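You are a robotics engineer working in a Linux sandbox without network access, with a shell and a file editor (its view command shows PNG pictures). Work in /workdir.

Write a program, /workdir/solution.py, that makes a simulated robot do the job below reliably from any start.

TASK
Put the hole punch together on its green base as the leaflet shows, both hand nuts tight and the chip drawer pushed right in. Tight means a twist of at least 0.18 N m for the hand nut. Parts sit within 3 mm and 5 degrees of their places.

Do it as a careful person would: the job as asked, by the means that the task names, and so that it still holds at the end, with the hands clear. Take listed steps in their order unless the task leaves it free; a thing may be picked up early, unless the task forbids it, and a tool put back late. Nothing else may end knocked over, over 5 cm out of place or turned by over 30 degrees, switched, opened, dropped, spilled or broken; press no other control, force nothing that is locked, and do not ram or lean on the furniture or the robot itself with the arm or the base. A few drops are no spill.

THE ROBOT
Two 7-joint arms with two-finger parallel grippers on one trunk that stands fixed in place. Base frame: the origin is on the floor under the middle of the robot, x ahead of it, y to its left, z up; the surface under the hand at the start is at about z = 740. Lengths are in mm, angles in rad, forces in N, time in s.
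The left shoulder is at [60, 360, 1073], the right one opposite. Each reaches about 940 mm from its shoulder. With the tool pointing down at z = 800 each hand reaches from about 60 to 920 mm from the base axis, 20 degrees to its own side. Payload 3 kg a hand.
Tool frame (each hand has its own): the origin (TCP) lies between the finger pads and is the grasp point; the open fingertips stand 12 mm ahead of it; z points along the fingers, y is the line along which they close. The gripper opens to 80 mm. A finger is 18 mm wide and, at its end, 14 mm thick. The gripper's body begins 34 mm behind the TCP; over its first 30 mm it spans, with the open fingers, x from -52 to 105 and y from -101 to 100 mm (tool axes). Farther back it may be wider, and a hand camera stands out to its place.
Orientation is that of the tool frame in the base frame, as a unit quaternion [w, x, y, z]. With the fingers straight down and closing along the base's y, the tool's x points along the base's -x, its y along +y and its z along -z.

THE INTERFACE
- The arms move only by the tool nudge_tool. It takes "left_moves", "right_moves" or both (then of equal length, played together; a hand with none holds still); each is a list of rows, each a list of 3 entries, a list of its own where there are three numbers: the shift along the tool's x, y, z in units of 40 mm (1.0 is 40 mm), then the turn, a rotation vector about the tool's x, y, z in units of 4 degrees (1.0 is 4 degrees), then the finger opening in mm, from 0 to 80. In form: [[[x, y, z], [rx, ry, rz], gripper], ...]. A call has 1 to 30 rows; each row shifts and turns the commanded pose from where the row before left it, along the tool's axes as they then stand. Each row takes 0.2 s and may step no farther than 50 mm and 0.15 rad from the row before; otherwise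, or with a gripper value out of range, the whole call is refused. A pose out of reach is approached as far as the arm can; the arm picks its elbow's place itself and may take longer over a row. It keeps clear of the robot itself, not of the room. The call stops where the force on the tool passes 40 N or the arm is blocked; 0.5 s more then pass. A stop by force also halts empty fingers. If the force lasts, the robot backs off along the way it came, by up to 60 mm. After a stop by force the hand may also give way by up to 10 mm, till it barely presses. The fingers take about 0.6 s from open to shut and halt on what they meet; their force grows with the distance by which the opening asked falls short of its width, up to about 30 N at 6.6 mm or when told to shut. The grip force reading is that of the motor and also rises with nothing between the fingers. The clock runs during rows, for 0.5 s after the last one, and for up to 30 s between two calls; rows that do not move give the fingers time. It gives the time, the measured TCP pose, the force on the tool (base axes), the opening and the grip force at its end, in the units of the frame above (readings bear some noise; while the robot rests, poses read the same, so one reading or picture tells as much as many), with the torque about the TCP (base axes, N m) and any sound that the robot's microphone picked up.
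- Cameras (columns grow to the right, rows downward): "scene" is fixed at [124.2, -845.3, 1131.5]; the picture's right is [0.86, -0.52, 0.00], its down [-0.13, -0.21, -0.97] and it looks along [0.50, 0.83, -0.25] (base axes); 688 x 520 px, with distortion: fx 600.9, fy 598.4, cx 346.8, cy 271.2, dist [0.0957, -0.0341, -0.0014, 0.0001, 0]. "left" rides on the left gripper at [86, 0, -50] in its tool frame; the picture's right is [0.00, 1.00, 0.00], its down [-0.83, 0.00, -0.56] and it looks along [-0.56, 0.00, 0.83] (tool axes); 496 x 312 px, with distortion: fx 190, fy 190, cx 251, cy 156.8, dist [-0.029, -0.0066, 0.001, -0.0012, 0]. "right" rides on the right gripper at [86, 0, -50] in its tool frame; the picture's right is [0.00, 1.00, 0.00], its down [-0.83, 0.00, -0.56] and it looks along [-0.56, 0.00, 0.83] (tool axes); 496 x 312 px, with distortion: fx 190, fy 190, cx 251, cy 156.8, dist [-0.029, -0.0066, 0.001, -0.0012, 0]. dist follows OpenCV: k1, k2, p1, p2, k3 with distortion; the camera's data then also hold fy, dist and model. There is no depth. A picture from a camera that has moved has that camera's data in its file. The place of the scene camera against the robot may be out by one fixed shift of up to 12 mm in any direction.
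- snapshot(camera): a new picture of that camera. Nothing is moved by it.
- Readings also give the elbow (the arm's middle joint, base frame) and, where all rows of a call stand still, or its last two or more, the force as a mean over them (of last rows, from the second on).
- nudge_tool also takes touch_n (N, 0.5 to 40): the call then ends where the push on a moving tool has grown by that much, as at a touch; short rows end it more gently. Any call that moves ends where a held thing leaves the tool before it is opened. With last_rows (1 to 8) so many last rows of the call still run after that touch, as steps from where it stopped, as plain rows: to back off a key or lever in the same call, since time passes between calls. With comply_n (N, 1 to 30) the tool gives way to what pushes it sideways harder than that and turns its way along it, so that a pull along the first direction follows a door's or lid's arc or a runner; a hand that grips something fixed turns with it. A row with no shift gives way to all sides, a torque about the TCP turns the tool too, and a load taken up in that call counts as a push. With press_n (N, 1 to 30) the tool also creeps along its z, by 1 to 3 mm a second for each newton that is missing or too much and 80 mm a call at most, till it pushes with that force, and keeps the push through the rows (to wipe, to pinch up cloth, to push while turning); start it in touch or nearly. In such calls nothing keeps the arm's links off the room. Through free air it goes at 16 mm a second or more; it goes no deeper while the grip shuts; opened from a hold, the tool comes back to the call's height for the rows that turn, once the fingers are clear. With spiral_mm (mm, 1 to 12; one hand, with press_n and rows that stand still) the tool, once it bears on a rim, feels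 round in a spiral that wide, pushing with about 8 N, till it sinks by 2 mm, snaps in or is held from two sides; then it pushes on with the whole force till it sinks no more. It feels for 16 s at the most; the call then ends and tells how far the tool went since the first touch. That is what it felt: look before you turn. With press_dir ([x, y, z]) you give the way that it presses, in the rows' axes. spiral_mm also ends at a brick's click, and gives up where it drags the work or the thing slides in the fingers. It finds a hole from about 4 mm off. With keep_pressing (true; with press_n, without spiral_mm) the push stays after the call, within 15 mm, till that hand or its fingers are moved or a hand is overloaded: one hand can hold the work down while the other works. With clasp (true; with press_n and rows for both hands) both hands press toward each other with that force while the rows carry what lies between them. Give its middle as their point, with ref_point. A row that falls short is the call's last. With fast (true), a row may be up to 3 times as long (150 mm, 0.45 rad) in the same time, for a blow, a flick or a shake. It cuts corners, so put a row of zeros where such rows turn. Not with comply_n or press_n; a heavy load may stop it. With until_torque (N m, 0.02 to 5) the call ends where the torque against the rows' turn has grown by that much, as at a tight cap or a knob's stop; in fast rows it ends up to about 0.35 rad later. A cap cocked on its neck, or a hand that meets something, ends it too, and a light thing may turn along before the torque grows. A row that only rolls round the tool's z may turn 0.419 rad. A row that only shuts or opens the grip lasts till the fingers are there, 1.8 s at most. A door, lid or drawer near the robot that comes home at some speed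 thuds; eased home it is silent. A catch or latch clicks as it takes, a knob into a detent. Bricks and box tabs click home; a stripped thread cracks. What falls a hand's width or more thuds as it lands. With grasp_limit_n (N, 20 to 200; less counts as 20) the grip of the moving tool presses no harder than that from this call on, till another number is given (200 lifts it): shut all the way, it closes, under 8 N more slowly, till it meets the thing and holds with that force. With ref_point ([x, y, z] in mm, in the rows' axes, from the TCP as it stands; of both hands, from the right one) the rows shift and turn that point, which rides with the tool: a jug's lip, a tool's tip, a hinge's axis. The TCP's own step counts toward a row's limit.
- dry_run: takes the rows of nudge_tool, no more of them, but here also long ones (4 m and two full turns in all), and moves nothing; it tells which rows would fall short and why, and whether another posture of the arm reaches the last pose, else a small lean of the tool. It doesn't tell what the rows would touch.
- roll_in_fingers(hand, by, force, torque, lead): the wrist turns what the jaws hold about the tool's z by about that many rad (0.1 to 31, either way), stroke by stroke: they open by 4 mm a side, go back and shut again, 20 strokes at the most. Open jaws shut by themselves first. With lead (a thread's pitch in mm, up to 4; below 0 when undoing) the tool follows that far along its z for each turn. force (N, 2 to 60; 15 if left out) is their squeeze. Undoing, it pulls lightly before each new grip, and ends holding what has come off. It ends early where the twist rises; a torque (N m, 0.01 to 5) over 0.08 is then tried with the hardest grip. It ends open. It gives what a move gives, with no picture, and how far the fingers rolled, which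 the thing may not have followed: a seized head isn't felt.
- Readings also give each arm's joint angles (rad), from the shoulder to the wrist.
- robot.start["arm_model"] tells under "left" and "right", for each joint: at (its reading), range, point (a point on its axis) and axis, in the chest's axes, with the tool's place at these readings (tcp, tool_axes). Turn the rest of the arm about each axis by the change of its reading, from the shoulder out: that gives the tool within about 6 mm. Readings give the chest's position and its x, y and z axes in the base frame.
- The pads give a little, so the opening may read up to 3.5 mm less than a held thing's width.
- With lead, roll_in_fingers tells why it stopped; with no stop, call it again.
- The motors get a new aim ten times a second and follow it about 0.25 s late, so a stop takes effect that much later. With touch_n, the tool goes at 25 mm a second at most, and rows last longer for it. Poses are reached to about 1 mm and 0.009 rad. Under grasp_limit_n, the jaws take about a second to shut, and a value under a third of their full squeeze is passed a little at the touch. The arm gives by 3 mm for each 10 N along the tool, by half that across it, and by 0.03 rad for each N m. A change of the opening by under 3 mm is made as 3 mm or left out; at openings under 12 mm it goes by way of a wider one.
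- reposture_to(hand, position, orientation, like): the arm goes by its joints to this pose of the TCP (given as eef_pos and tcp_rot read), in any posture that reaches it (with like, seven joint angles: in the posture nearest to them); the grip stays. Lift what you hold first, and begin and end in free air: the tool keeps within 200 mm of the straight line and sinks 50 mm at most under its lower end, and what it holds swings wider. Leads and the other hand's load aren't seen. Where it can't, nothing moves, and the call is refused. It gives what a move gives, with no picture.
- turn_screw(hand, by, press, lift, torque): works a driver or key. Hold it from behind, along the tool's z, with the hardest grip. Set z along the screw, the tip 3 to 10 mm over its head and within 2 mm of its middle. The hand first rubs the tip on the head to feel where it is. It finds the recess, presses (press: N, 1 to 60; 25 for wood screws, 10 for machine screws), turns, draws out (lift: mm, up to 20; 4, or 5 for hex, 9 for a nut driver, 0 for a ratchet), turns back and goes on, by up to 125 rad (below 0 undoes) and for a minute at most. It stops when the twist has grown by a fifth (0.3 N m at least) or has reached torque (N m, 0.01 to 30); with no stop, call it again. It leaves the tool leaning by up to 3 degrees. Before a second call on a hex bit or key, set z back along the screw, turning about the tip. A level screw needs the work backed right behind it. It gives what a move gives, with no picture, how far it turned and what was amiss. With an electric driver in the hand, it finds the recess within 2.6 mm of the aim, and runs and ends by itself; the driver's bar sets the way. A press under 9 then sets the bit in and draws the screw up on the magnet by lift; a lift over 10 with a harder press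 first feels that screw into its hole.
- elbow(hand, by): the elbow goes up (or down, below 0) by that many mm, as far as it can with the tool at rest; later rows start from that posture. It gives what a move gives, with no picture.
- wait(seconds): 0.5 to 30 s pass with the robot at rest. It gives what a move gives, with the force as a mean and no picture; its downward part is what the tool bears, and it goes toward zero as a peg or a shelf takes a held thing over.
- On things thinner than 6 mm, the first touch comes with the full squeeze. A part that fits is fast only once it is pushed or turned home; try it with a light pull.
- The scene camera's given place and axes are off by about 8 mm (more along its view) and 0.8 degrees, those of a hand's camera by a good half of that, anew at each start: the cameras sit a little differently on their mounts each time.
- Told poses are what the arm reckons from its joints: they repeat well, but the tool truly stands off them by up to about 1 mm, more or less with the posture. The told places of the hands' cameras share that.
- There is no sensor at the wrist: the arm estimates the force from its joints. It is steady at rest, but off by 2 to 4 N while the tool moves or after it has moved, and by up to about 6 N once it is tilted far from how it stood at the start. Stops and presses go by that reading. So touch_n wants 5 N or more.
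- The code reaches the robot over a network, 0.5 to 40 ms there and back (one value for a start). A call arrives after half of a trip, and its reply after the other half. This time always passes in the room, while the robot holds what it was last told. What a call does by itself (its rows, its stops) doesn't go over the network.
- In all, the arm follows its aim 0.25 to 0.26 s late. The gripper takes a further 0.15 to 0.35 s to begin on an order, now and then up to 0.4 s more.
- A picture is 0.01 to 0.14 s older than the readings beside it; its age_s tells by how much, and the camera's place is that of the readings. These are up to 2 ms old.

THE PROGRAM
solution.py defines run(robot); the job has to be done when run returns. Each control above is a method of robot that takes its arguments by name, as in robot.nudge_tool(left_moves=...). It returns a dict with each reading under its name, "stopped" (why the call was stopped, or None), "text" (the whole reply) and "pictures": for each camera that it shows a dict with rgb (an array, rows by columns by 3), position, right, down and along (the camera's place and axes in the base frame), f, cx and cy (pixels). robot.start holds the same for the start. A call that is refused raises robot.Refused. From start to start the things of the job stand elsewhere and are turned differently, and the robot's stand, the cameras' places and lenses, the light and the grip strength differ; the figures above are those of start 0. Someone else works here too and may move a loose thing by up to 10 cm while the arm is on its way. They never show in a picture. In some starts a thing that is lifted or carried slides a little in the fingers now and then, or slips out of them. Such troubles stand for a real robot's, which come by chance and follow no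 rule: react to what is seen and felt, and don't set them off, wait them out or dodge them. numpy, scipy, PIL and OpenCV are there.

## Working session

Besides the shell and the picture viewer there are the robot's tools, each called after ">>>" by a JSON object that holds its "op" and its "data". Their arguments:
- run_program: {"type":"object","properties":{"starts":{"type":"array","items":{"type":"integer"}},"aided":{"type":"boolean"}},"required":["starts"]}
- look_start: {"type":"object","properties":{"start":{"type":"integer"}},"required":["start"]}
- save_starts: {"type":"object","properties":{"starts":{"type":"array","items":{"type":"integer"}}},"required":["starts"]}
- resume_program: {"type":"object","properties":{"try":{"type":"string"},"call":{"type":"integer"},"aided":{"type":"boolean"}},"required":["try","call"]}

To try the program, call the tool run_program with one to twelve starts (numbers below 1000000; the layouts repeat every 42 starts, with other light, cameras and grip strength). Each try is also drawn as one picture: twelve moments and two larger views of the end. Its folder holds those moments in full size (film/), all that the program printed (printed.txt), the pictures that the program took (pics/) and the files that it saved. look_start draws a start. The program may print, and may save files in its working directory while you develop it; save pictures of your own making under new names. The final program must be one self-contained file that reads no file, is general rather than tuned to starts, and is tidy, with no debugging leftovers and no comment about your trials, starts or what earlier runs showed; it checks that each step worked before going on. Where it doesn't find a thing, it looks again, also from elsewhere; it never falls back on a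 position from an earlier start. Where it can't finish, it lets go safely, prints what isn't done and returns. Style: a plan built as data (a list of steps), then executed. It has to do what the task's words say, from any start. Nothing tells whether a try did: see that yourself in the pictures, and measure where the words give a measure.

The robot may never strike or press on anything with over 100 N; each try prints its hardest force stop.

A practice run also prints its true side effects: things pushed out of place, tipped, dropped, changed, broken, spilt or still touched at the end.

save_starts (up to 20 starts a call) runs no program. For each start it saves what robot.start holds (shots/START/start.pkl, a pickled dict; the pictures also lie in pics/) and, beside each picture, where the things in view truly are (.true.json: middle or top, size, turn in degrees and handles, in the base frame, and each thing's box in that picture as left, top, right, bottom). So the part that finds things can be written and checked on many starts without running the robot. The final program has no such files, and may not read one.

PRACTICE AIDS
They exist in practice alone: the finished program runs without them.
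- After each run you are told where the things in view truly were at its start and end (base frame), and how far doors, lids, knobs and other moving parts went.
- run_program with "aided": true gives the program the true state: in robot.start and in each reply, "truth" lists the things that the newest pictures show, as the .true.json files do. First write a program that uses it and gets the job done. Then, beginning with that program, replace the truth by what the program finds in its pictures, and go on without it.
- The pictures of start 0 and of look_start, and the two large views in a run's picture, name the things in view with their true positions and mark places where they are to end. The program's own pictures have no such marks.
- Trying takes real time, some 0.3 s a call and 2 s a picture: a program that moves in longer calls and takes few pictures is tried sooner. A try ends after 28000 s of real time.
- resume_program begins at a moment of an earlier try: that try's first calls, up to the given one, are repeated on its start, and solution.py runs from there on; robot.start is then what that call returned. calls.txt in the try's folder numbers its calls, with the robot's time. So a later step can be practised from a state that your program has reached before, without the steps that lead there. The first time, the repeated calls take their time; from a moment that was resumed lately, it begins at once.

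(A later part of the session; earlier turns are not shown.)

View /workdir/v/a.png

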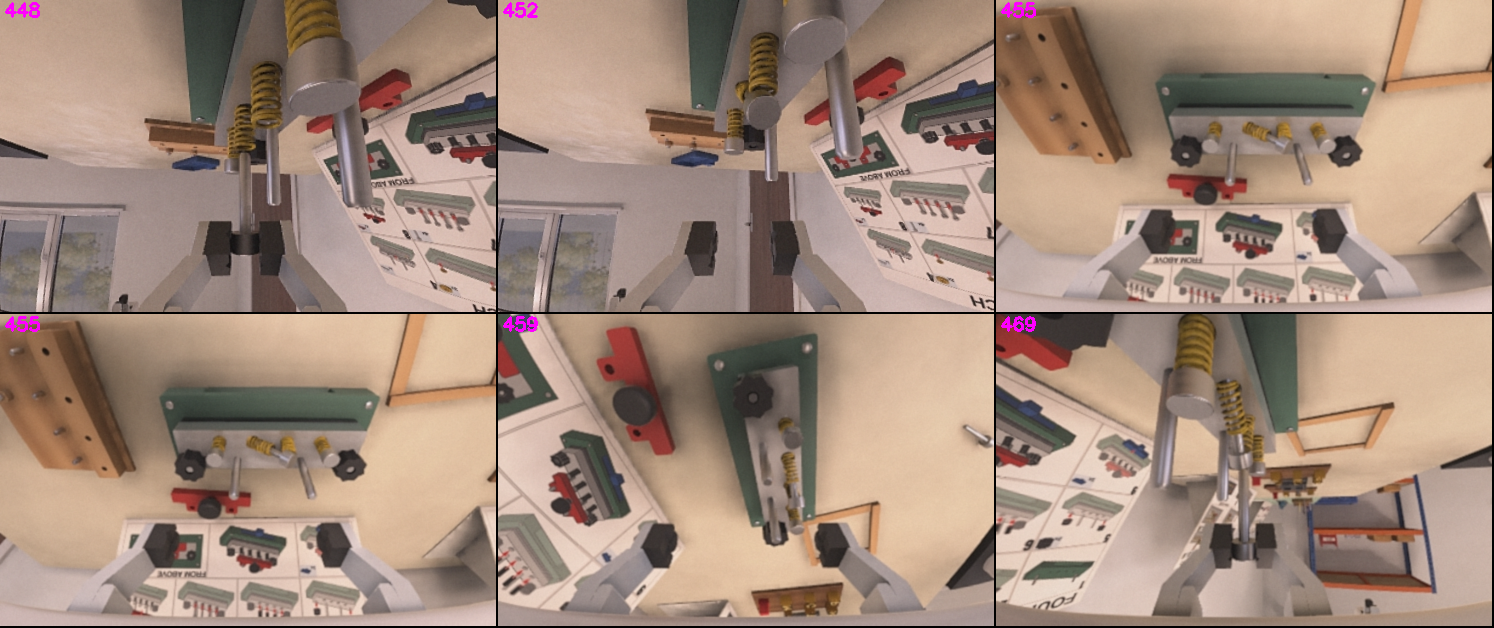

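```bash
cd /workdir && wc -l src/*.py && cat build.sh && cat src/00_head.py src/10_geometry.py src/15_solids.py
```

```text
   20 src/00_head.py
   60 src/10_geometry.py
  181 src/15_solids.py
   95 src/20_arm.py
  133 src/30_camera.py
   80 src/35_hand.py
  139 src/40_fit.py
  188 src/45_find.py
   71 src/50_room.py
  212 src/55_plan.py
  121 src/60_steps.py
  139 src/70_motion.py
  255 src/80_job.py
 1694 total
cd /workdir
if [ "$1" = final ]; then cat src/*.py | grep -v '  #D$' > solution.py; else cat src/*.py rec.py > solution.py; fi
if [ -f "$1" ]; then echo "_STATE='$(base64 -w0 $1)'" >> solution.py; fi
if [ -f "$2" ]; then cat $2 >> solution.py; fi
python -c "import ast;ast.parse(open('/workdir/solution.py').read())"; wc -l solution.py
"""Puts the four-hole punch together on its green base, in the order of the leaflet.

Lengths are in mm and angles in degrees unless named otherwise. A pose is a 4 x 4 matrix.
The frame of a part has z up as the part sits in the punch, x along the row of pins and y
toward the back of the punch.
"""
import copy
import functools
import itertools
from dataclasses import dataclass, field

import cv2
import numpy as np
from scipy import ndimage, signal
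from scipy.spatial.transform import Rotation

X, Y, Z = np.eye(3)
SIDES = ("left", "right")
TABLE = 740.0
MARGINS = (1, 2.3, 3.7, 5.5, 14)


# ---------------------------------------------------------------- poses

def shift(x=0.0, y=0.0, z=0.0):
    pose = np.eye(4)
    pose[:3, 3] = x, y, z
    return pose


def spin(axis, degrees=1.0):
    """The rotation by the vector axis * degrees."""
    pose = np.eye(4)
    pose[:3, :3] = cv2.Rodrigues(np.radians(np.asarray(axis, float) * degrees))[0]
    return pose


def placed(pose, position):
    return np.c_[pose[:, :3], [*position, 1.0]]


def inverse(pose):
    return np.linalg.inv(pose)


def apply(pose, points):
    return np.asarray(points) @ pose[:3, :3].T + pose[:3, 3]


def unit(vectors):
    return vectors / np.maximum(np.linalg.norm(vectors, axis=-1, keepdims=True), 1e-9)


def turn_vector(pose):
    return Rotation.from_matrix(pose[..., :3, :3]).as_rotvec(degrees=True)


def angle_between(a, b):
    return np.degrees(np.arccos(np.clip(unit(a) @ unit(b), -1, 1)))


def distance(a, b):
    return np.linalg.norm(a[:3, 3] - b[:3, 3])


def bearing(vector):
    return np.degrees(np.arctan2(vector[1], vector[0]))


def wrapped(degrees):
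    return (degrees + 180) % 360 - 180


def swing(start, end):
    """The shortest rotation that takes one direction to another."""
    axis = np.cross(start, end)
    return spin(unit(axis) if np.linalg.norm(axis) > 1e-9 else X, angle_between(start, end))


DOWN = spin(Y, 180)


# ---------------------------------------------------------------- shapes

@dataclass
class Solid:
    """A box or an upright cylinder in the frame of its part. A hole has only its top rim seen."""
    pose: np.ndarray
    half: np.ndarray
    round: bool
    colour: str

    def corners(self):
        return self.filling(self.half.min() if self.round else 1e4)

    def edges(self, pitch):
        """Rows of: a point on an edge, the edge's direction and the normals of its two faces."""
        sides = 24 if self.round else 4
        turns = (np.arange(sides + 1) + 0.5) * 2 * np.pi / sides
        ring = np.c_[np.cos(turns), np.sin(turns), 0 * turns]
        corners = (ring * 1.005 if self.round else np.sign(ring)) * self.half
        normals = unit(np.cross(np.diff(corners, axis=0), Z))
        top, rows = Z * self.half, []
        for i, normal in enumerate(normals):
            for a, b, other in ((corners[i] + top, corners[i + 1] + top, Z),
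                                (corners[i] - top, corners[i + 1] - top, -Z),
                                (corners[i] - top, corners[i] + top, normals[i - 1])):
                count = max(1, int(np.linalg.norm(b - a) / pitch))
                rows += [(a + (b - a) * (k + 1) / (count + 1), unit(b - a), normal, other) for k in range(count)]
        rows = np.array(rows) @ self.pose[:3, :3].T
        rows[:, 0] += self.pose[:3, 3]
        return rows

    def filling(self, pitch):
        """Points that fill the solid up to its faces."""
        grid = np.stack(np.meshgrid(*[np.linspace(-1, 1, 2 + int(2 * h / pitch)) for h in self.half]), -1).reshape(-1, 3)
        if self.round:
            grid[:, :2] *= np.abs(grid[:, :2]).max(axis=1, keepdims=True) / np.hypot(*grid[:, :2].T)[:, None].clip(1e-9)
        return apply(self.pose, grid * self.half)


def box(x, y, z, colour=""):
    return Solid(shift(*np.mean([x, y, z], axis=1)), np.ptp([x, y, z], axis=1) / 2, False, colour)


def rod(x, y, diameter, z, colour=""):
    return Solid(shift(x, y, np.mean(z)), np.array([diameter, diameter, np.ptp(z)]) / 2, True, colour)


class Solids:
    """Solids put in their places, for questions about many points at once."""

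    def __init__(self, groups):
        pairs = [(pose, solid) for pose, solids in groups for solid in solids]
        self.frames = inverse(np.reshape([pose @ solid.pose for pose, solid in pairs], (-1, 4, 4)))
        self.half = np.reshape([solid.half for _, solid in pairs], (-1, 1, 3))
        self.round = np.array([solid.round for _, solid in pairs], bool)

    def local(self, points):
        return points @ self.frames[:, :3, :3].transpose(0, 2, 1) + self.frames[:, None, :3, 3]

    def crossed(self, starts, ends):
        return self.entries(starts, ends) < 1

    def entries(self, starts, ends):
        """For each line from a start to its end: the share of the way up to the first solid, or 1."""
        origin = self.local(starts) / self.half
        way = self.local(np.atleast_2d(ends)) / self.half - origin + 1e-9
        first, second = (-1 - origin) / way, (1 - origin) / way
        near, far = np.minimum(first, second).max(axis=2), np.maximum(first, second).min(axis=2)
        origin, way = origin[self.round, :, :2], way[self.round, :, :2]
        a, b, c = (way * way).sum(2), (way * origin).sum(2), (origin * origin).sum(2) - 1
        root = np.sqrt(np.maximum(b * b - a * c, 0))
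        near[self.round] = np.maximum(near[self.round], (-b - root) / a)
        far[self.round] = np.minimum(far[self.round], (-b + root) / a)
        return np.where((near < far) & (far > 0), near, 1).min(axis=0, initial=1)

    def gaps(self, points):
        """The distance of each point from the nearest solid, below 0 inside it."""
        local = np.abs(self.local(points))
        local[self.round, :, 0] = np.hypot(local[self.round, :, 0], local[self.round, :, 1])
        local[self.round, :, 1] = 0
        beyond = local - self.half
        gaps = np.linalg.norm(np.maximum(beyond, 0), axis=2) + np.minimum(beyond.max(axis=2), 0)
        return gaps.min(axis=0, initial=1e3)


class Kind:
    """The shape of one sort of thing."""

    def __init__(self, name, solids, holes=(), pitch=4.0, lies=(0,), lifts=(0, 8), lookalikes=()):
        """lies: the tilts about x in which it may rest; lifts: the heights of what it may rest on;
        lookalikes: turns that hardly change its look from above."""
        self.lookalikes = lookalikes
        self.name, self.solids, self.holes, self.lies, self.lifts = name, solids, holes, lies, lifts
        self.round = all(solid.round and not solid.pose[:2, 3].any() for solid in solids)
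        self.colour = solids[0].colour
        self.points = np.concatenate([solid.filling(pitch) for solid in solids])
        cores = [apply(solid.pose, apply(inverse(solid.pose), solid.filling(pitch)) * (1 - 1.2 / solid.half).clip(0.3))
                 for solid in solids if solid.colour == self.colour]
        self.core = np.random.default_rng(0).permutation(np.concatenate(cores))[:120]
        self.middle = (self.points.min(axis=0) + self.points.max(axis=0)) / 2
        self.radius = np.linalg.norm(self.points - self.middle, axis=1).max()
        rims = [hole.edges(pitch) for hole in holes]
        rims = [rim[rim[:, 3, 2] > 0.5] * [[1], [1], [-1], [1]] for rim in rims]
        edges = [solid.edges(pitch) for solid in solids] + rims
        self.edges = np.concatenate(edges)
        self.edge_colours = np.repeat([solid.colour for solid in (*solids, *holes)], [len(e) for e in edges])
        self.rim = np.arange(len(self.edges)) >= len(self.edges) - sum(map(len, rims))

    def keep_edges(self, chosen):
        self.edges, self.edge_colours, self.rim = self.edges[chosen], self.edge_colours[chosen], self.rim[chosen]


@dataclass(eq=False)
class Thing:
    kind: Kind
    pose: np.ndarray
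    support: float = 0.0

    @property
    def middle(self):
        return apply(self.pose, self.kind.middle)

    @property
    def tilt(self):
        return angle_between(self.pose[:3, 2], Z)

    def tops(self):
        """The corner of the thing's footprint, and its height there for every square millimetre and margin."""
        points = apply(self.pose, self.kind.points)
        low, high = points.min(axis=0).astype(int) - MARGINS[-1] - 1, points.max(axis=0).astype(int) + MARGINS[-1] + 3
        above = np.mgrid[low[0]:high[0], low[1]:high[1], high[2]:high[2] + 1].reshape(3, -1).T
        depth = high[2] - TABLE
        heights = high[2] - depth * solids_of([self]).entries(above, above - depth * Z)
        heights = heights.reshape(high[:2] - low[:2]).astype(np.float32)
        radii = np.hypot(*np.mgrid[-MARGINS[-1]:MARGINS[-1] + 1, -MARGINS[-1]:MARGINS[-1] + 1])
        return low[:2], np.dstack([cv2.dilate(heights, np.uint8(radii <= margin)) for margin in MARGINS])


def solids_of(things):
    return Solids([(thing.pose, thing.kind.solids) for thing in things])


REVERSED = [(0, 0, 180)]
PROPPED = [(22, 0, 0), (-22, 0, 0), (0, 22, 0), (0, -22, 0)]
ROW = [(x, -10) for x in (-48, -16, 16, 48)]
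STUDS = [(-78, 12), (78, 12)]
POSTS = [(-32, 12), (32, 12)]

BASE = Kind("base", [box((-107.8, 107.8), (-44.8, 44.8), (0.4, 28), "green"),
                     *[rod(x, y, 8, (28, 70), "steel") for x, y in STUDS]],
            [rod(x, y, 8, (20, 28), "green") for x, y in ROW], pitch=5, lifts=(0,), lookalikes=REVERSED)
DIE = Kind("die plate", [box((-90, 90), (-22, 22), (0, 6), "slate")],
           [*[rod(x, y, 6.4, (0, 6), "slate") for x, y in ROW], *[rod(x, y, 8.6, (0, 6), "slate") for x, y in STUDS]],
           lookalikes=REVERSED)
SPACER = Kind("spacer", [rod(0, 0, 20, (0, 5), "yellow")], [rod(0, 0, 8.6, (0, 5), "yellow")],
              pitch=2.5, lifts=(0, 8, 16))
GUIDE = Kind("guide block", [box((-90, 90), (-22, 22), (0, 18), "steel"),
                             *[rod(x, y, 8, (18, 70), "steel") for x, y in POSTS]],
             [*[rod(x, y, 12.8, (14, 18), "steel") for x, y in ROW],
              *[rod(x, y, 8.6, (0, 18), "steel") for x, y in STUDS]], lookalikes=REVERSED)
NUT = Kind("hand nut", [rod(0, 0, 28, (0, 16), "black")], [rod(0, 0, 8, (0, 16), "black")], pitch=3, lookalikes=PROPPED)
SPRING = Kind("spring", [rod(0, 0, 11.6, (0, 26), "yellow")], pitch=2.5, lies=(0, 90))
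PIN = Kind("pin", [rod(0, 0, 14, (40, 49), "steel"), rod(0, 0, 6, (3, 40), "steel"), rod(0, 0, 4.4, (0, 3), "steel")],
           pitch=2.5, lies=(84, 0, 180))
BAR = Kind("press bar", [box((-62, 62), (-11, 11), (0, 12), "red"),
                         *[box((x - 10, x + 10), (11, 31), (0, 12), "red") for x, _ in POSTS],
                         rod(0, 0, 15, (12, 23), "black"), rod(0, 0, 35, (23, 38), "black")],
           [rod(x, 22, 8.6, (0, 12), "red") for x, _ in POSTS])
DRAWER = Kind("chip drawer", [box((-63, 63), (-20, 47), (0, 16), "blue"), box((-12, 12), (-46, -20), (0, 16), "blue")])
BOARD = Kind("board", [box((-88, 88), (-68, 68), (0, 8), "wood"), box((-82, 82), (34, 58), (8, 28), "wood"),
                       *[rod(x, 0, 6, (8, 20), "steel") for x in (-66, -22, 22, 66)],
                       *[rod(x, -46, 12, (8, 16), "wood") for x in (-66, -22)]],
             [rod(x, 46, 7, (8, 28), "wood") for x in (-66, -22, 22, 66)], pitch=5, lifts=(0,), lookalikes=REVERSED)
REST = Kind("slat rest", [*[box((-51, 51), (y - 6, y + 6), (0, 4), "wood") for y in (-62, 62)],
                          *[box((x - 5, x + 5), (-68, 68), (0, 8), "wood") for x in (-56, 56)]], pitch=5, lifts=(0,))
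PADS = Kind("pads", [box((-9.47, 9.47), (y, y + 7.74), (-4.74, 9.33), "black") for y in (-48.74, 41)], pitch=0.4)
PADS.keep_edges(np.abs(PADS.edges[:, 0, 1]) > 42.5)
```

```bash
cd /workdir && cat src/20_arm.py src/30_camera.py src/35_hand.py src/40_fit.py
```

```text
# ---------------------------------------------------------------- arms

class Kinematics:
    """Forward and inverse kinematics of one arm, for many postures at once."""

    def __init__(self, model, chest):
        self.rest = np.array(model["at"])
        self.low, self.high = np.array(model["range"]).T
        self.points = apply(chest, model["point"])
        self.axes = unit(np.array(model["axis"]) @ chest[:3, :3].T)
        self.skews = np.array([np.cross(np.eye(3), axis) for axis in self.axes])
        self.tool = chest @ pose_of(model["tcp"], model["tool_axes"])
        self.shoulder = self.points[0]

    def forward(self, joints):
        """The tool's poses, and a point on and the direction of each joint's axis."""
        angles = (joints - self.rest)[..., None, None]
        turns = np.eye(3) + np.sin(angles) * self.skews + (1 - np.cos(angles)) * (self.skews @ self.skews)
        links = np.tile(np.eye(4), (len(joints), 7, 1, 1))
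        links[..., :3, :3] = turns
        links[..., :3, 3] = self.points - (turns @ self.points[..., None])[..., 0]
        for i in range(1, 7):
            links[:, i] = links[:, i - 1] @ links[:, i]
        rotations = links[..., :3, :3]
        points = (rotations @ self.points[..., None])[..., 0] + links[..., :3, 3]
        return links[:, 6] @ self.tool, points, (rotations @ self.axes[..., None])[..., 0]

    def converge(self, targets, joints, steps, upright=0.0):
        """Damped least squares; 'upright' draws the elbow into the arm's vertical plane."""
        for step in range(steps + 1):
            tools, points, axes = self.forward(joints)
            offset = (targets[:, :3, 3] - tools[:, :3, 3]) / 400
            twist = np.radians(turn_vector(targets[:, :3, :3] @ tools[:, :3, :3].transpose(0, 2, 1)))
            error = np.c_[offset, twist]
            if step == steps:
                break
            jacobian = np.concatenate([np.cross(axes, tools[:, None, :3, 3] - points) / 400, axes], axis=2)
            solver = jacobian @ np.linalg.inv(jacobian.transpose(0, 2, 1) @ jacobian + 4e-4 * np.eye(6))
            change = (solver @ error[..., None])[..., 0]
            if upright and step < steps - 6:
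                pull = -upright * joints * [0, 0, 1, 0, 0.5, 0, 0]
                change += pull - (solver @ (pull[:, None] @ jacobian).transpose(0, 2, 1))[..., 0]
            change /= np.maximum(1, np.abs(change).max(axis=1, keepdims=True) / 0.4)
            joints = np.clip(joints + change, self.low, self.high)
        return joints, np.linalg.norm(error, axis=1) < 0.003

    def postures(self, targets):
        """Elbow-up postures for these poses, and how much room each leaves at the joints."""
        seeds = np.tile(self.rest, (len(targets), 1))
        sweep = [bearing(t[:3, 3] - self.shoulder) - bearing(self.tool[:3, 3] - self.shoulder) for t in targets]
        roll = [heading(t) - heading(self.tool) - s for t, s in zip(targets, sweep)]
        seeds[:, 0] += np.radians(sweep) * np.sign(self.axes[0, 2])
        seeds[:, 6] += np.radians(roll) * np.sign(self.axes[6, 2])
        middle = (self.low[6] + self.high[6]) / 2
        seeds[:, 6] = middle + np.radians(wrapped(np.degrees(seeds[:, 6] - middle)))
        joints, reached = self.converge(targets, np.clip(seeds, self.low, self.high), 24, upright=0.3)
        return joints, np.where(reached, self.room(joints), -1.0)

    def room(self, joints):
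        """The least angle in rad to a joint's end or to the stretched elbow."""
        ends = np.minimum(joints - self.low, self.high - joints).min(axis=1)
        return np.minimum(ends, joints[:, 3] - 0.55)

    def track(self, joints, path):
        """The postures that the arm passes along a path, or None where it would fall short."""
        passed = [np.array([joints])]
        for pose in path:
            joints, reached = self.converge(pose[None], passed[-1], 4)
            if not reached[0]:
                return None
            passed.append(joints)
        return np.concatenate(passed[1:])


def pose_of(position, axes):
    pose = shift(*position)
    pose[:3, :3] = Rotation.from_matrix(np.transpose(axes)).as_matrix()
    return pose


def heading(tool):
    """The tool's turn about the vertical, counted from DOWN, with its lean taken out."""
    return bearing((swing(tool[:3, 2], -Z) @ tool)[:3, 0] * -1)


def interpolate(start, end, stride, winding=0):
    """Poses on the straight way from start to end; winding adds whole turns about the vertical."""
    leans = [turn_vector(swing(-Z, pose[:3, 2])) for pose in (start, end)]
    roll = wrapped(heading(end) - heading(start)) + 360 * winding
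    turning = np.hypot(roll, np.linalg.norm(leans[1] - leans[0]))
    count = int(max(1, np.ceil(distance(start, end) / stride), np.ceil(turning / 7.0)))
    return [placed(spin(leans[0] + t * (leans[1] - leans[0])) @ spin(Z, heading(start) + t * roll) @ DOWN,
                   start[:3, 3] + t * (end[:3, 3] - start[:3, 3])) for t in np.arange(1, count + 1) / count]


# ---------------------------------------------------------------- pictures

CAMERA = pose_of([86, 0, -50], [[0, 1, 0], [-0.8264, 0, -0.5631], [-0.5631, 0, 0.8264]])

# Colours as ranges of the logarithms of red / green, blue / green and brightness, against the table's.
COLOURS = {
    "table": [(-0.04, 0.045), (-0.06, 0.048), (-1.0, 0.5)],
    "green": [(-0.5, -0.15), (-0.08, 0.14), (-2, 0.4)],
    "steel": [(-0.14, 0.05), (0.048, 0.23), (-0.85, 1)],
    "slate": [(-0.14, 0.01), (0.07, 0.25), (-1.5, -0.15)],
    "black": [(-0.13, 0.06), (0.02, 0.23), (-3, -0.5)],
    "red": [(0.28, 1.5), (-0.03, 0.24), (-2, 0.5)],
    "blue": [(-0.6, -0.07), (0.27, 0.9), (-2, 0.5)],
    "yellow": [(-0.08, 0.25), (-1.5, -0.245), (-2, 1)],
    "wood": [(0.075, 0.28), (-0.245, -0.03), (-1.4, 0.4)],
}


def likeness(tint, colour):
    """From 0 to 1: how well each tint goes with a colour."""
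    low, high = np.array(COLOURS[colour], np.float32).T
    within = np.minimum(tint - low, high - tint) / np.float32([0.04, 0.04, 0.3])
    return np.clip(0.5 + np.minimum(np.minimum(within[..., 0], within[..., 1]), within[..., 2]), 0, 1)


def tints(rgb):
    logs = np.log(rgb.astype(np.float32) + 6)
    return np.stack([logs[..., 0] - logs[..., 1], logs[..., 2] - logs[..., 1], logs.mean(axis=-1)], axis=-1)


def commonest(values, widths):
    """The densest spot of a cloud of values."""
    middle = np.median(values, axis=0)
    for scale in (5, 3, 2, 1, 1, 1):
        weights = np.exp(-0.5 * (((values - middle) / (scale * np.array(widths))) ** 2).sum(axis=1)) + 1e-12
        middle = weights @ values / weights.sum()
    return middle


def sample(image, pixels):
    """The image's values at pixels given as rows by columns by 2."""
    return cv2.remap(image, pixels.astype(np.float32), None, cv2.INTER_LINEAR, borderMode=cv2.BORDER_REPLICATE)


class View:
    """One picture of a hand camera, with the pose of the tool that took it."""

    def __init__(self, picture, hand):
        self.hand, self.width = hand, hand.width
        self.rgb = cv2.GaussianBlur(picture["rgb"].astype(np.float32), None, 0.6)
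        self.told = pose_of(picture["position"], [picture[k] for k in ("right", "down", "along")]) @ inverse(CAMERA)
        self.lens = np.array([[picture["f"], 0, picture["cx"] - 0.5],
                              [0, picture.get("fy", picture["f"]), picture["cy"] - 0.5], [0, 0, 1]])
        self.distortion = np.array(picture["dist"], float)
        self.maps = {}

    @property
    def tool(self):
        return self.hand.offset @ self.told

    @property
    def camera(self):
        return self.tool @ self.hand.mount

    def pixels(self, local):
        """The pixels of points in the camera's frame."""
        x, y = local[..., 0], local[..., 1]
        depth = np.maximum(local[..., 2], np.hypot(x, y) / 2)
        x, y = x / depth, y / depth
        k1, k2, p1, p2 = self.distortion[:4].tolist()
        (fx, _, cx), (_, fy, cy) = self.lens[:2].tolist()
        r2 = x * x + y * y
        radial = 1 + k1 * r2 + k2 * r2 * r2
        return np.stack([cx + fx * (x * radial + 2 * p1 * x * y + p2 * (r2 + 2 * x * x)),
                         cy + fy * (y * radial + 2 * p2 * x * y + p1 * (r2 + 2 * y * y))], axis=-1)

    def project(self, points):
        return self.pixels(apply(inverse(self.camera), points))

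    def rays(self, pixels):
        flat = cv2.undistortPoints(np.reshape(pixels, (-1, 1, 2)).astype(float), self.lens, self.distortion)[:, 0]
        return unit(np.c_[flat, np.ones(len(flat))] @ self.camera[:3, :3].T)

    def at_height(self, pixels, height):
        rays, eye = self.rays(pixels), self.camera[:3, 3]
        return eye + rays * ((height - eye[2]) / np.minimum(rays[:, 2], -1e-3))[:, None]

    def tints(self):
        """Each pixel's tint against that of the table around it."""
        if "tints" not in self.maps:
            tint = (tints(self.rgb) - self.hand.table_tint).astype(np.float32)
            coarse = np.ascontiguousarray(tint[2::4, 2::4])
            bare = likeness(coarse, "table")[..., None] ** 2 * self.open_pixels()[2::4, 2::4, None]
            around = cv2.GaussianBlur(np.dstack([coarse * bare, bare]), None, 8)
            self.maps["tints"] = tint - cv2.resize(around[..., :3] / (around[..., 3:] + 0.08), tint.shape[1::-1])
        return self.maps["tints"]

    def likeness(self, colour):
        if colour not in self.maps:
            self.maps[colour] = likeness(self.tints(), colour)
        return self.maps[colour]

    def shades(self):
        """Brightness, two colour differences and the likeness to steel: edges are looked for in these."""
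        if "shades" not in self.maps:
            red, blue, light = self.hand.table_tint
            balanced = self.rgb / np.exp(light + np.array([red, 0, blue]) - (red + blue) / 3)
            mixed = balanced @ [[0.33, 1.5, 0], [0.33, -1.5, -1.5], [0.33, 0, 1.5]]
            steel = 0.25 * cv2.GaussianBlur(self.likeness("steel"), None, 0.7)
            self.maps["shades"] = np.dstack([mixed, steel]).astype(np.float32)
        return self.maps["shades"]

    def open_pixels(self):
        """1 where the picture shows the room, 0 at its border and on the gripper."""
        if "open" not in self.maps:
            to_camera = inverse(self.hand.mount)
            mask = np.zeros(self.rgb.shape[:2], np.float32)
            mask[2:min(len(mask) - 2, int(self.pixels(apply(to_camera, [19, 70, -34]))[1])), 2:-2] = 1
            for side, sections in itertools.product((-1, 1), itertools.pairwise(FINGER_SECTIONS)):
                corners = [(x, side * (self.width / 2 + y), z) for z, depth, *ys in sections for x in (-depth, depth) for y in ys]
                outline = cv2.convexHull(self.pixels(apply(to_camera, corners)).astype(np.float32))
                cv2.fillConvexPoly(mask, np.round(outline).astype(np.int32), 0)
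            self.maps["open"] = cv2.erode(mask, np.ones((3, 3)))
        return self.maps["open"]

    def shows(self, pixels):
        return sample(self.open_pixels(), pixels.reshape(len(pixels), -1, 2)).reshape(pixels.shape[:-1]) > 0.5


# z, half the depth, and from where to where a finger stands out beyond half the opening
FINGER_SECTIONS = [(11.2, 9, 0.5, 14), (-5.5, 9, 0.5, 16), (-23, 11, 9, 27), (-38, 11, 0, 27)]


# ---------------------------------------------------------------- hands

def rows_for(step, opening):
    """The fewest rows that make this step of the tool."""
    way, turn = step[:3, 3].round(3), turn_vector(step).round(3)
    most = 8.2 if way.any() or turn[:2].any() else 23
    count = int(max(1, np.ceil(np.linalg.norm(way) / 48), np.ceil(np.linalg.norm(turn) / most)))
    return [[(apply(spin(turn, -done / count), way) / count / 40).tolist(), (turn / count / 4).tolist(), float(opening)]
            for done in range(count)]


class Hand:
    """One arm with its gripper and camera."""

    def __init__(self, robot, side):
        start = robot.start
        self.robot, self.side = robot, side
        self.arm = Kinematics(start["arm_model"][side], pose_of(start["chest position"], start["chest axes"]))
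        self.mount, self.offset = CAMERA, np.eye(4)
        self.opening = 80.0
        self.read(start)
        self.learn_table([View(start["pictures"][side], self)])

    def learn_table(self, views):
        upper = np.concatenate([tints(view.rgb[:200:4, ::4]).reshape(-1, 3) for view in views])
        self.table_tint = commonest(upper, [0.02, 0.02, 0.3])

    def read(self, reply):
        w, x, y, z = reply[self.side + "_tcp_rot"]
        self.pose = self.offset @ pose_of(reply[self.side + "_eef_pos"], Rotation.from_quat([x, y, z, w]).as_matrix().T)
        self.joints = np.array(reply[self.side + "_joint angles"])
        self.width = reply[self.side + "_width"]
        self.force = np.array(reply[self.side + "_wrist_force"])
        self.torque = np.array(reply[self.side + "_ft_torque"])
        self.stopped = reply["stopped"]

    def follow(self, path, openings=None, **options):
        """Runs through these poses; tells whether nothing stopped the hand."""
        legs = zip([self.pose, *path], path, openings or itertools.repeat(self.opening))
        rows = [row for start, end, opening in legs for row in rows_for(inverse(start) @ end, opening)]
        for first in range(0, len(rows), 30):
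            self.read(self.robot.nudge_tool(**{self.side + "_moves": rows[first:first + 30]}, **options))
            if self.stopped:
                return False
        return True

    def slide(self, target, stride=40.0, **options):
        return self.follow(interpolate(self.pose, target, stride), **options)

    def ease(self, target):
        """A small correction, made by way of a little hop because the joints stick."""
        self.follow([shift(z=4) @ target, target, target])

    def feel_in(self, inward):
        """Presses gently that way and circles until the load sinks into its hole; tells whether it did."""
        self.follow([self.pose], press_n=8, spiral_mm=4, press_dir=(inward @ self.pose[:3, :3]).tolist())
        return "sank" in str(self.stopped)

    def rise(self, height):
        return self.slide(shift(z=height) @ self.pose, 15)

    def grip(self, opening):
        self.opening = opening
        self.follow([self.pose])

    def reposture(self, target, joints):
        x, y, z, w = Rotation.from_matrix(target[:3, :3]).as_quat()
        try:
            self.read(self.robot.reposture_to(hand=self.side, position=target[:3, 3].tolist(),
                                              orientation=[w, x, y, z], like=joints.tolist()))
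        except self.robot.Refused:
            return False
        return not self.stopped

    def look(self):
        view = View(self.robot.snapshot(camera=self.side)["pictures"][self.side], self)
        self.pose = view.tool
        return view


# ---------------------------------------------------------------- fitting shapes to pictures

class Outline:
    """A thing's visible outline in one view, with the edges that the picture has near it."""

    def __init__(self, view, kind, pose, blockers, reach):
        self.view = view
        eye = view.camera[:3, 3]
        points, tangents, first, second = kind.edges.transpose(1, 0, 2)
        toward = unit(apply(inverse(pose), eye) - points)
        facing = [(normals * toward).sum(axis=1) > 0 for normals in (first, second)]
        keep = np.flatnonzero(np.where(kind.rim, facing[1], facing[0] != facing[1]))
        outward = unit(np.cross(tangents, toward))
        outward *= np.sign((outward * (first + second * ~kind.rim[:, None])).sum(axis=1, keepdims=True))
        pixels = view.project(apply(pose, points))
        keep = keep[view.shows(pixels)[keep]]
        lifted = apply(pose, (points + 0.6 * np.where(kind.rim[:, None], second, outward))[keep])
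        keep = keep[~(blockers.crossed(lifted, eye) | Solids([(pose, kind.solids)]).crossed(lifted, eye))]
        self.points, self.anchors, self.kept = points[keep], pixels[keep], keep
        if not len(keep):
            return
        along, across = (view.project(apply(pose, self.points + 0.2 * d[keep])) - self.anchors for d in (tangents, outward))
        along = unit(along)
        self.normals = unit(across - along * (across * along).sum(axis=1, keepdims=True))
        self.find_edges(along, kind.edge_colours[keep], reach)

    def find_edges(self, along, colours, reach):
        """Along each normal: where the picture has edges, and how much each looks like the thing's own."""
        steps = np.arange(-reach - 2, reach + 2.1, 0.5)
        lines = self.anchors[:, None] + steps[:, None] * self.normals[:, None]
        shades = sum(sample(self.view.shades(), lines + side * along[:, None]) for side in (-0.8, 0, 0.8)) / 3
        slope = np.linalg.norm(shades[:, 2:] - shades[:, :-2], axis=2)
        before, peak, after = slope[:, 2:-4], slope[:, 3:-3], slope[:, 4:-2]
        self.offsets = steps[4:-4] + 0.25 * np.clip((before - after) / (before - 2 * peak + after - 1e-9), -1, 1)
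        contrast = peak / (shades[:, 4:-4, 0] + 0.3)
        own = np.zeros(lines.shape[:2])
        for colour in set(colours):
            own[colours == colour] = sample(self.view.likeness(colour), lines[colours == colour])
        inside, outside = np.maximum(own[:, :-8], own[:, 1:-7]), own[:, 8:]
        self.strengths = ((peak > before) & (peak >= after)) * contrast ** 2 / (contrast ** 2 + 0.05 ** 2)
        self.strengths *= (0.1 + 0.9 * inside) * (1 - 0.6 * outside) * self.view.shows(lines[:, 4:-4])

    def shifts(self, in_camera):
        """How far each outline point moves along its normal with the thing at another pose."""
        return ((self.view.pixels(apply(in_camera, self.points)) - self.anchors) * self.normals).sum(axis=1)

    def pull(self, shifts, blur):
        """The way from each outline point to the edges near it, and the trust in it."""
        gaps = self.offsets - shifts[:, None]
        weights = self.strengths * np.exp(-0.5 * (gaps / blur) ** 2)
        sharpened = weights ** 2
        return (sharpened * gaps).sum(axis=1) / (sharpened.sum(axis=1) + 1e-9), weights.max(axis=1)


def nudged(pose, change, about=(0, 0, 0)):
    """The pose shifted by change[:3] and turned by change[3:] about one of its own points."""
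    centre = apply(pose, about)
    return shift(*(centre + change[:3])) @ spin(change[3:6]) @ shift(*-centre) @ pose


def settle(trace, spread, reaches):
    """The values that lay outlines best on their edges, and the share of the outlines that lies on edges.

    trace(values, reach) gives pairs of an outline and a function that tells, for any values,
    the pose of its thing in its camera. The values stay within about their spread.
    """
    spread = np.array(spread, float)
    values, probes = np.zeros(len(spread)), 0.01 * np.eye(len(spread))[spread > 0]
    for reach in reaches:
        traced = [(outline, pose) for outline, pose in trace(values, reach) if len(outline.points)]
        if not traced:
            return values, 0.0
        slopes = np.concatenate([np.transpose([outline.shifts(pose(values + probe)) - outline.shifts(pose(values))
                                               for probe in probes]) for outline, pose in traced]) / 0.01
        for blur in np.geomspace(reach / 2, max(0.6, reach / 6), 5):
            gaps, trust = np.hstack([outline.pull(outline.shifts(pose(values)), blur) for outline, pose in traced])
            weighted, stiffness = slopes.T * trust / blur ** 2, spread[spread > 0] ** -2
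            values[spread > 0] += np.linalg.solve(weighted @ slopes + np.diag(stiffness),
                                                  weighted @ gaps - stiffness * values[spread > 0])
    return values, trust.mean()


def fit(thing, views, others, spread, reaches=(6, 3, 2), frame=None):
    """The thing moved to where the views show it; the spread counts in a frame, or else about its middle."""
    blockers = solids_of(others)
    frame = shift(*thing.middle) if frame is None else frame

    def pose(values):
        return frame @ nudged(np.eye(4), values) @ inverse(frame) @ thing.pose

    def trace(values, reach):
        return [(Outline(view, thing.kind, pose(values), blockers, reach),
                 lambda v, back=inverse(view.camera): back @ pose(v)) for view in views]

    values, support = settle(trace, spread, reaches)
    return Thing(thing.kind, pose(values), support)


def calibrate(base, views):
    """Finds the base, each camera's place on its gripper and each arm's offset, all at once.

    The base ties the views together; the finger pads, fully open, tie the camera to the tool.
    """
    hands = list(dict.fromkeys(view.hand for view in views))
    nothing = solids_of([])
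    pad_views = []
    for hand in hands:
        own = [view for view in views if view.hand is hand]
        pad_views.append(copy.copy(own[0]))
        pad_views[-1].rgb = np.mean([view.rgb for view in own], axis=0)
        pad_views[-1].maps = {"open": np.ones(own[0].rgb.shape[:2], np.float32)}

    def mounting(values, hand):
        change = values[6 + 9 * hands.index(hand):][:9]
        return shift(*change[6:]), CAMERA @ nudged(np.eye(4), change)

    def base_in_camera(values, view):
        offset, mount = mounting(values, view.hand)
        return inverse(offset @ view.told @ mount) @ nudged(base.pose, values)

    def adopt(values):
        for hand in hands:
            hand.offset, hand.mount = mounting(values, hand)
        for view in views:
            view.maps.pop("open", None)

    def trace(values, reach):
        adopt(values)
        traced = [(Outline(view, BASE, nudged(base.pose, values), nothing, reach),
                   lambda v, view=view: base_in_camera(v, view)) for view in views]
        return traced + [(Outline(view, PADS, view.tool, nothing, reach),
                          lambda v, view=view: inverse(mounting(v, view.hand)[1])) for view in pad_views if reach < 10]

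    spread = [20, 20, 0, 0, 0, 10] + [5, 5, 10, 0.7, 0.7, 0.7, 0.5, 0.5, 0.5] * len(hands)
    values, support = settle(trace, spread, (16, 10, 6, 6, 3, 2))
    adopt(values)
    return Thing(BASE, nudged(base.pose, values), support)
```

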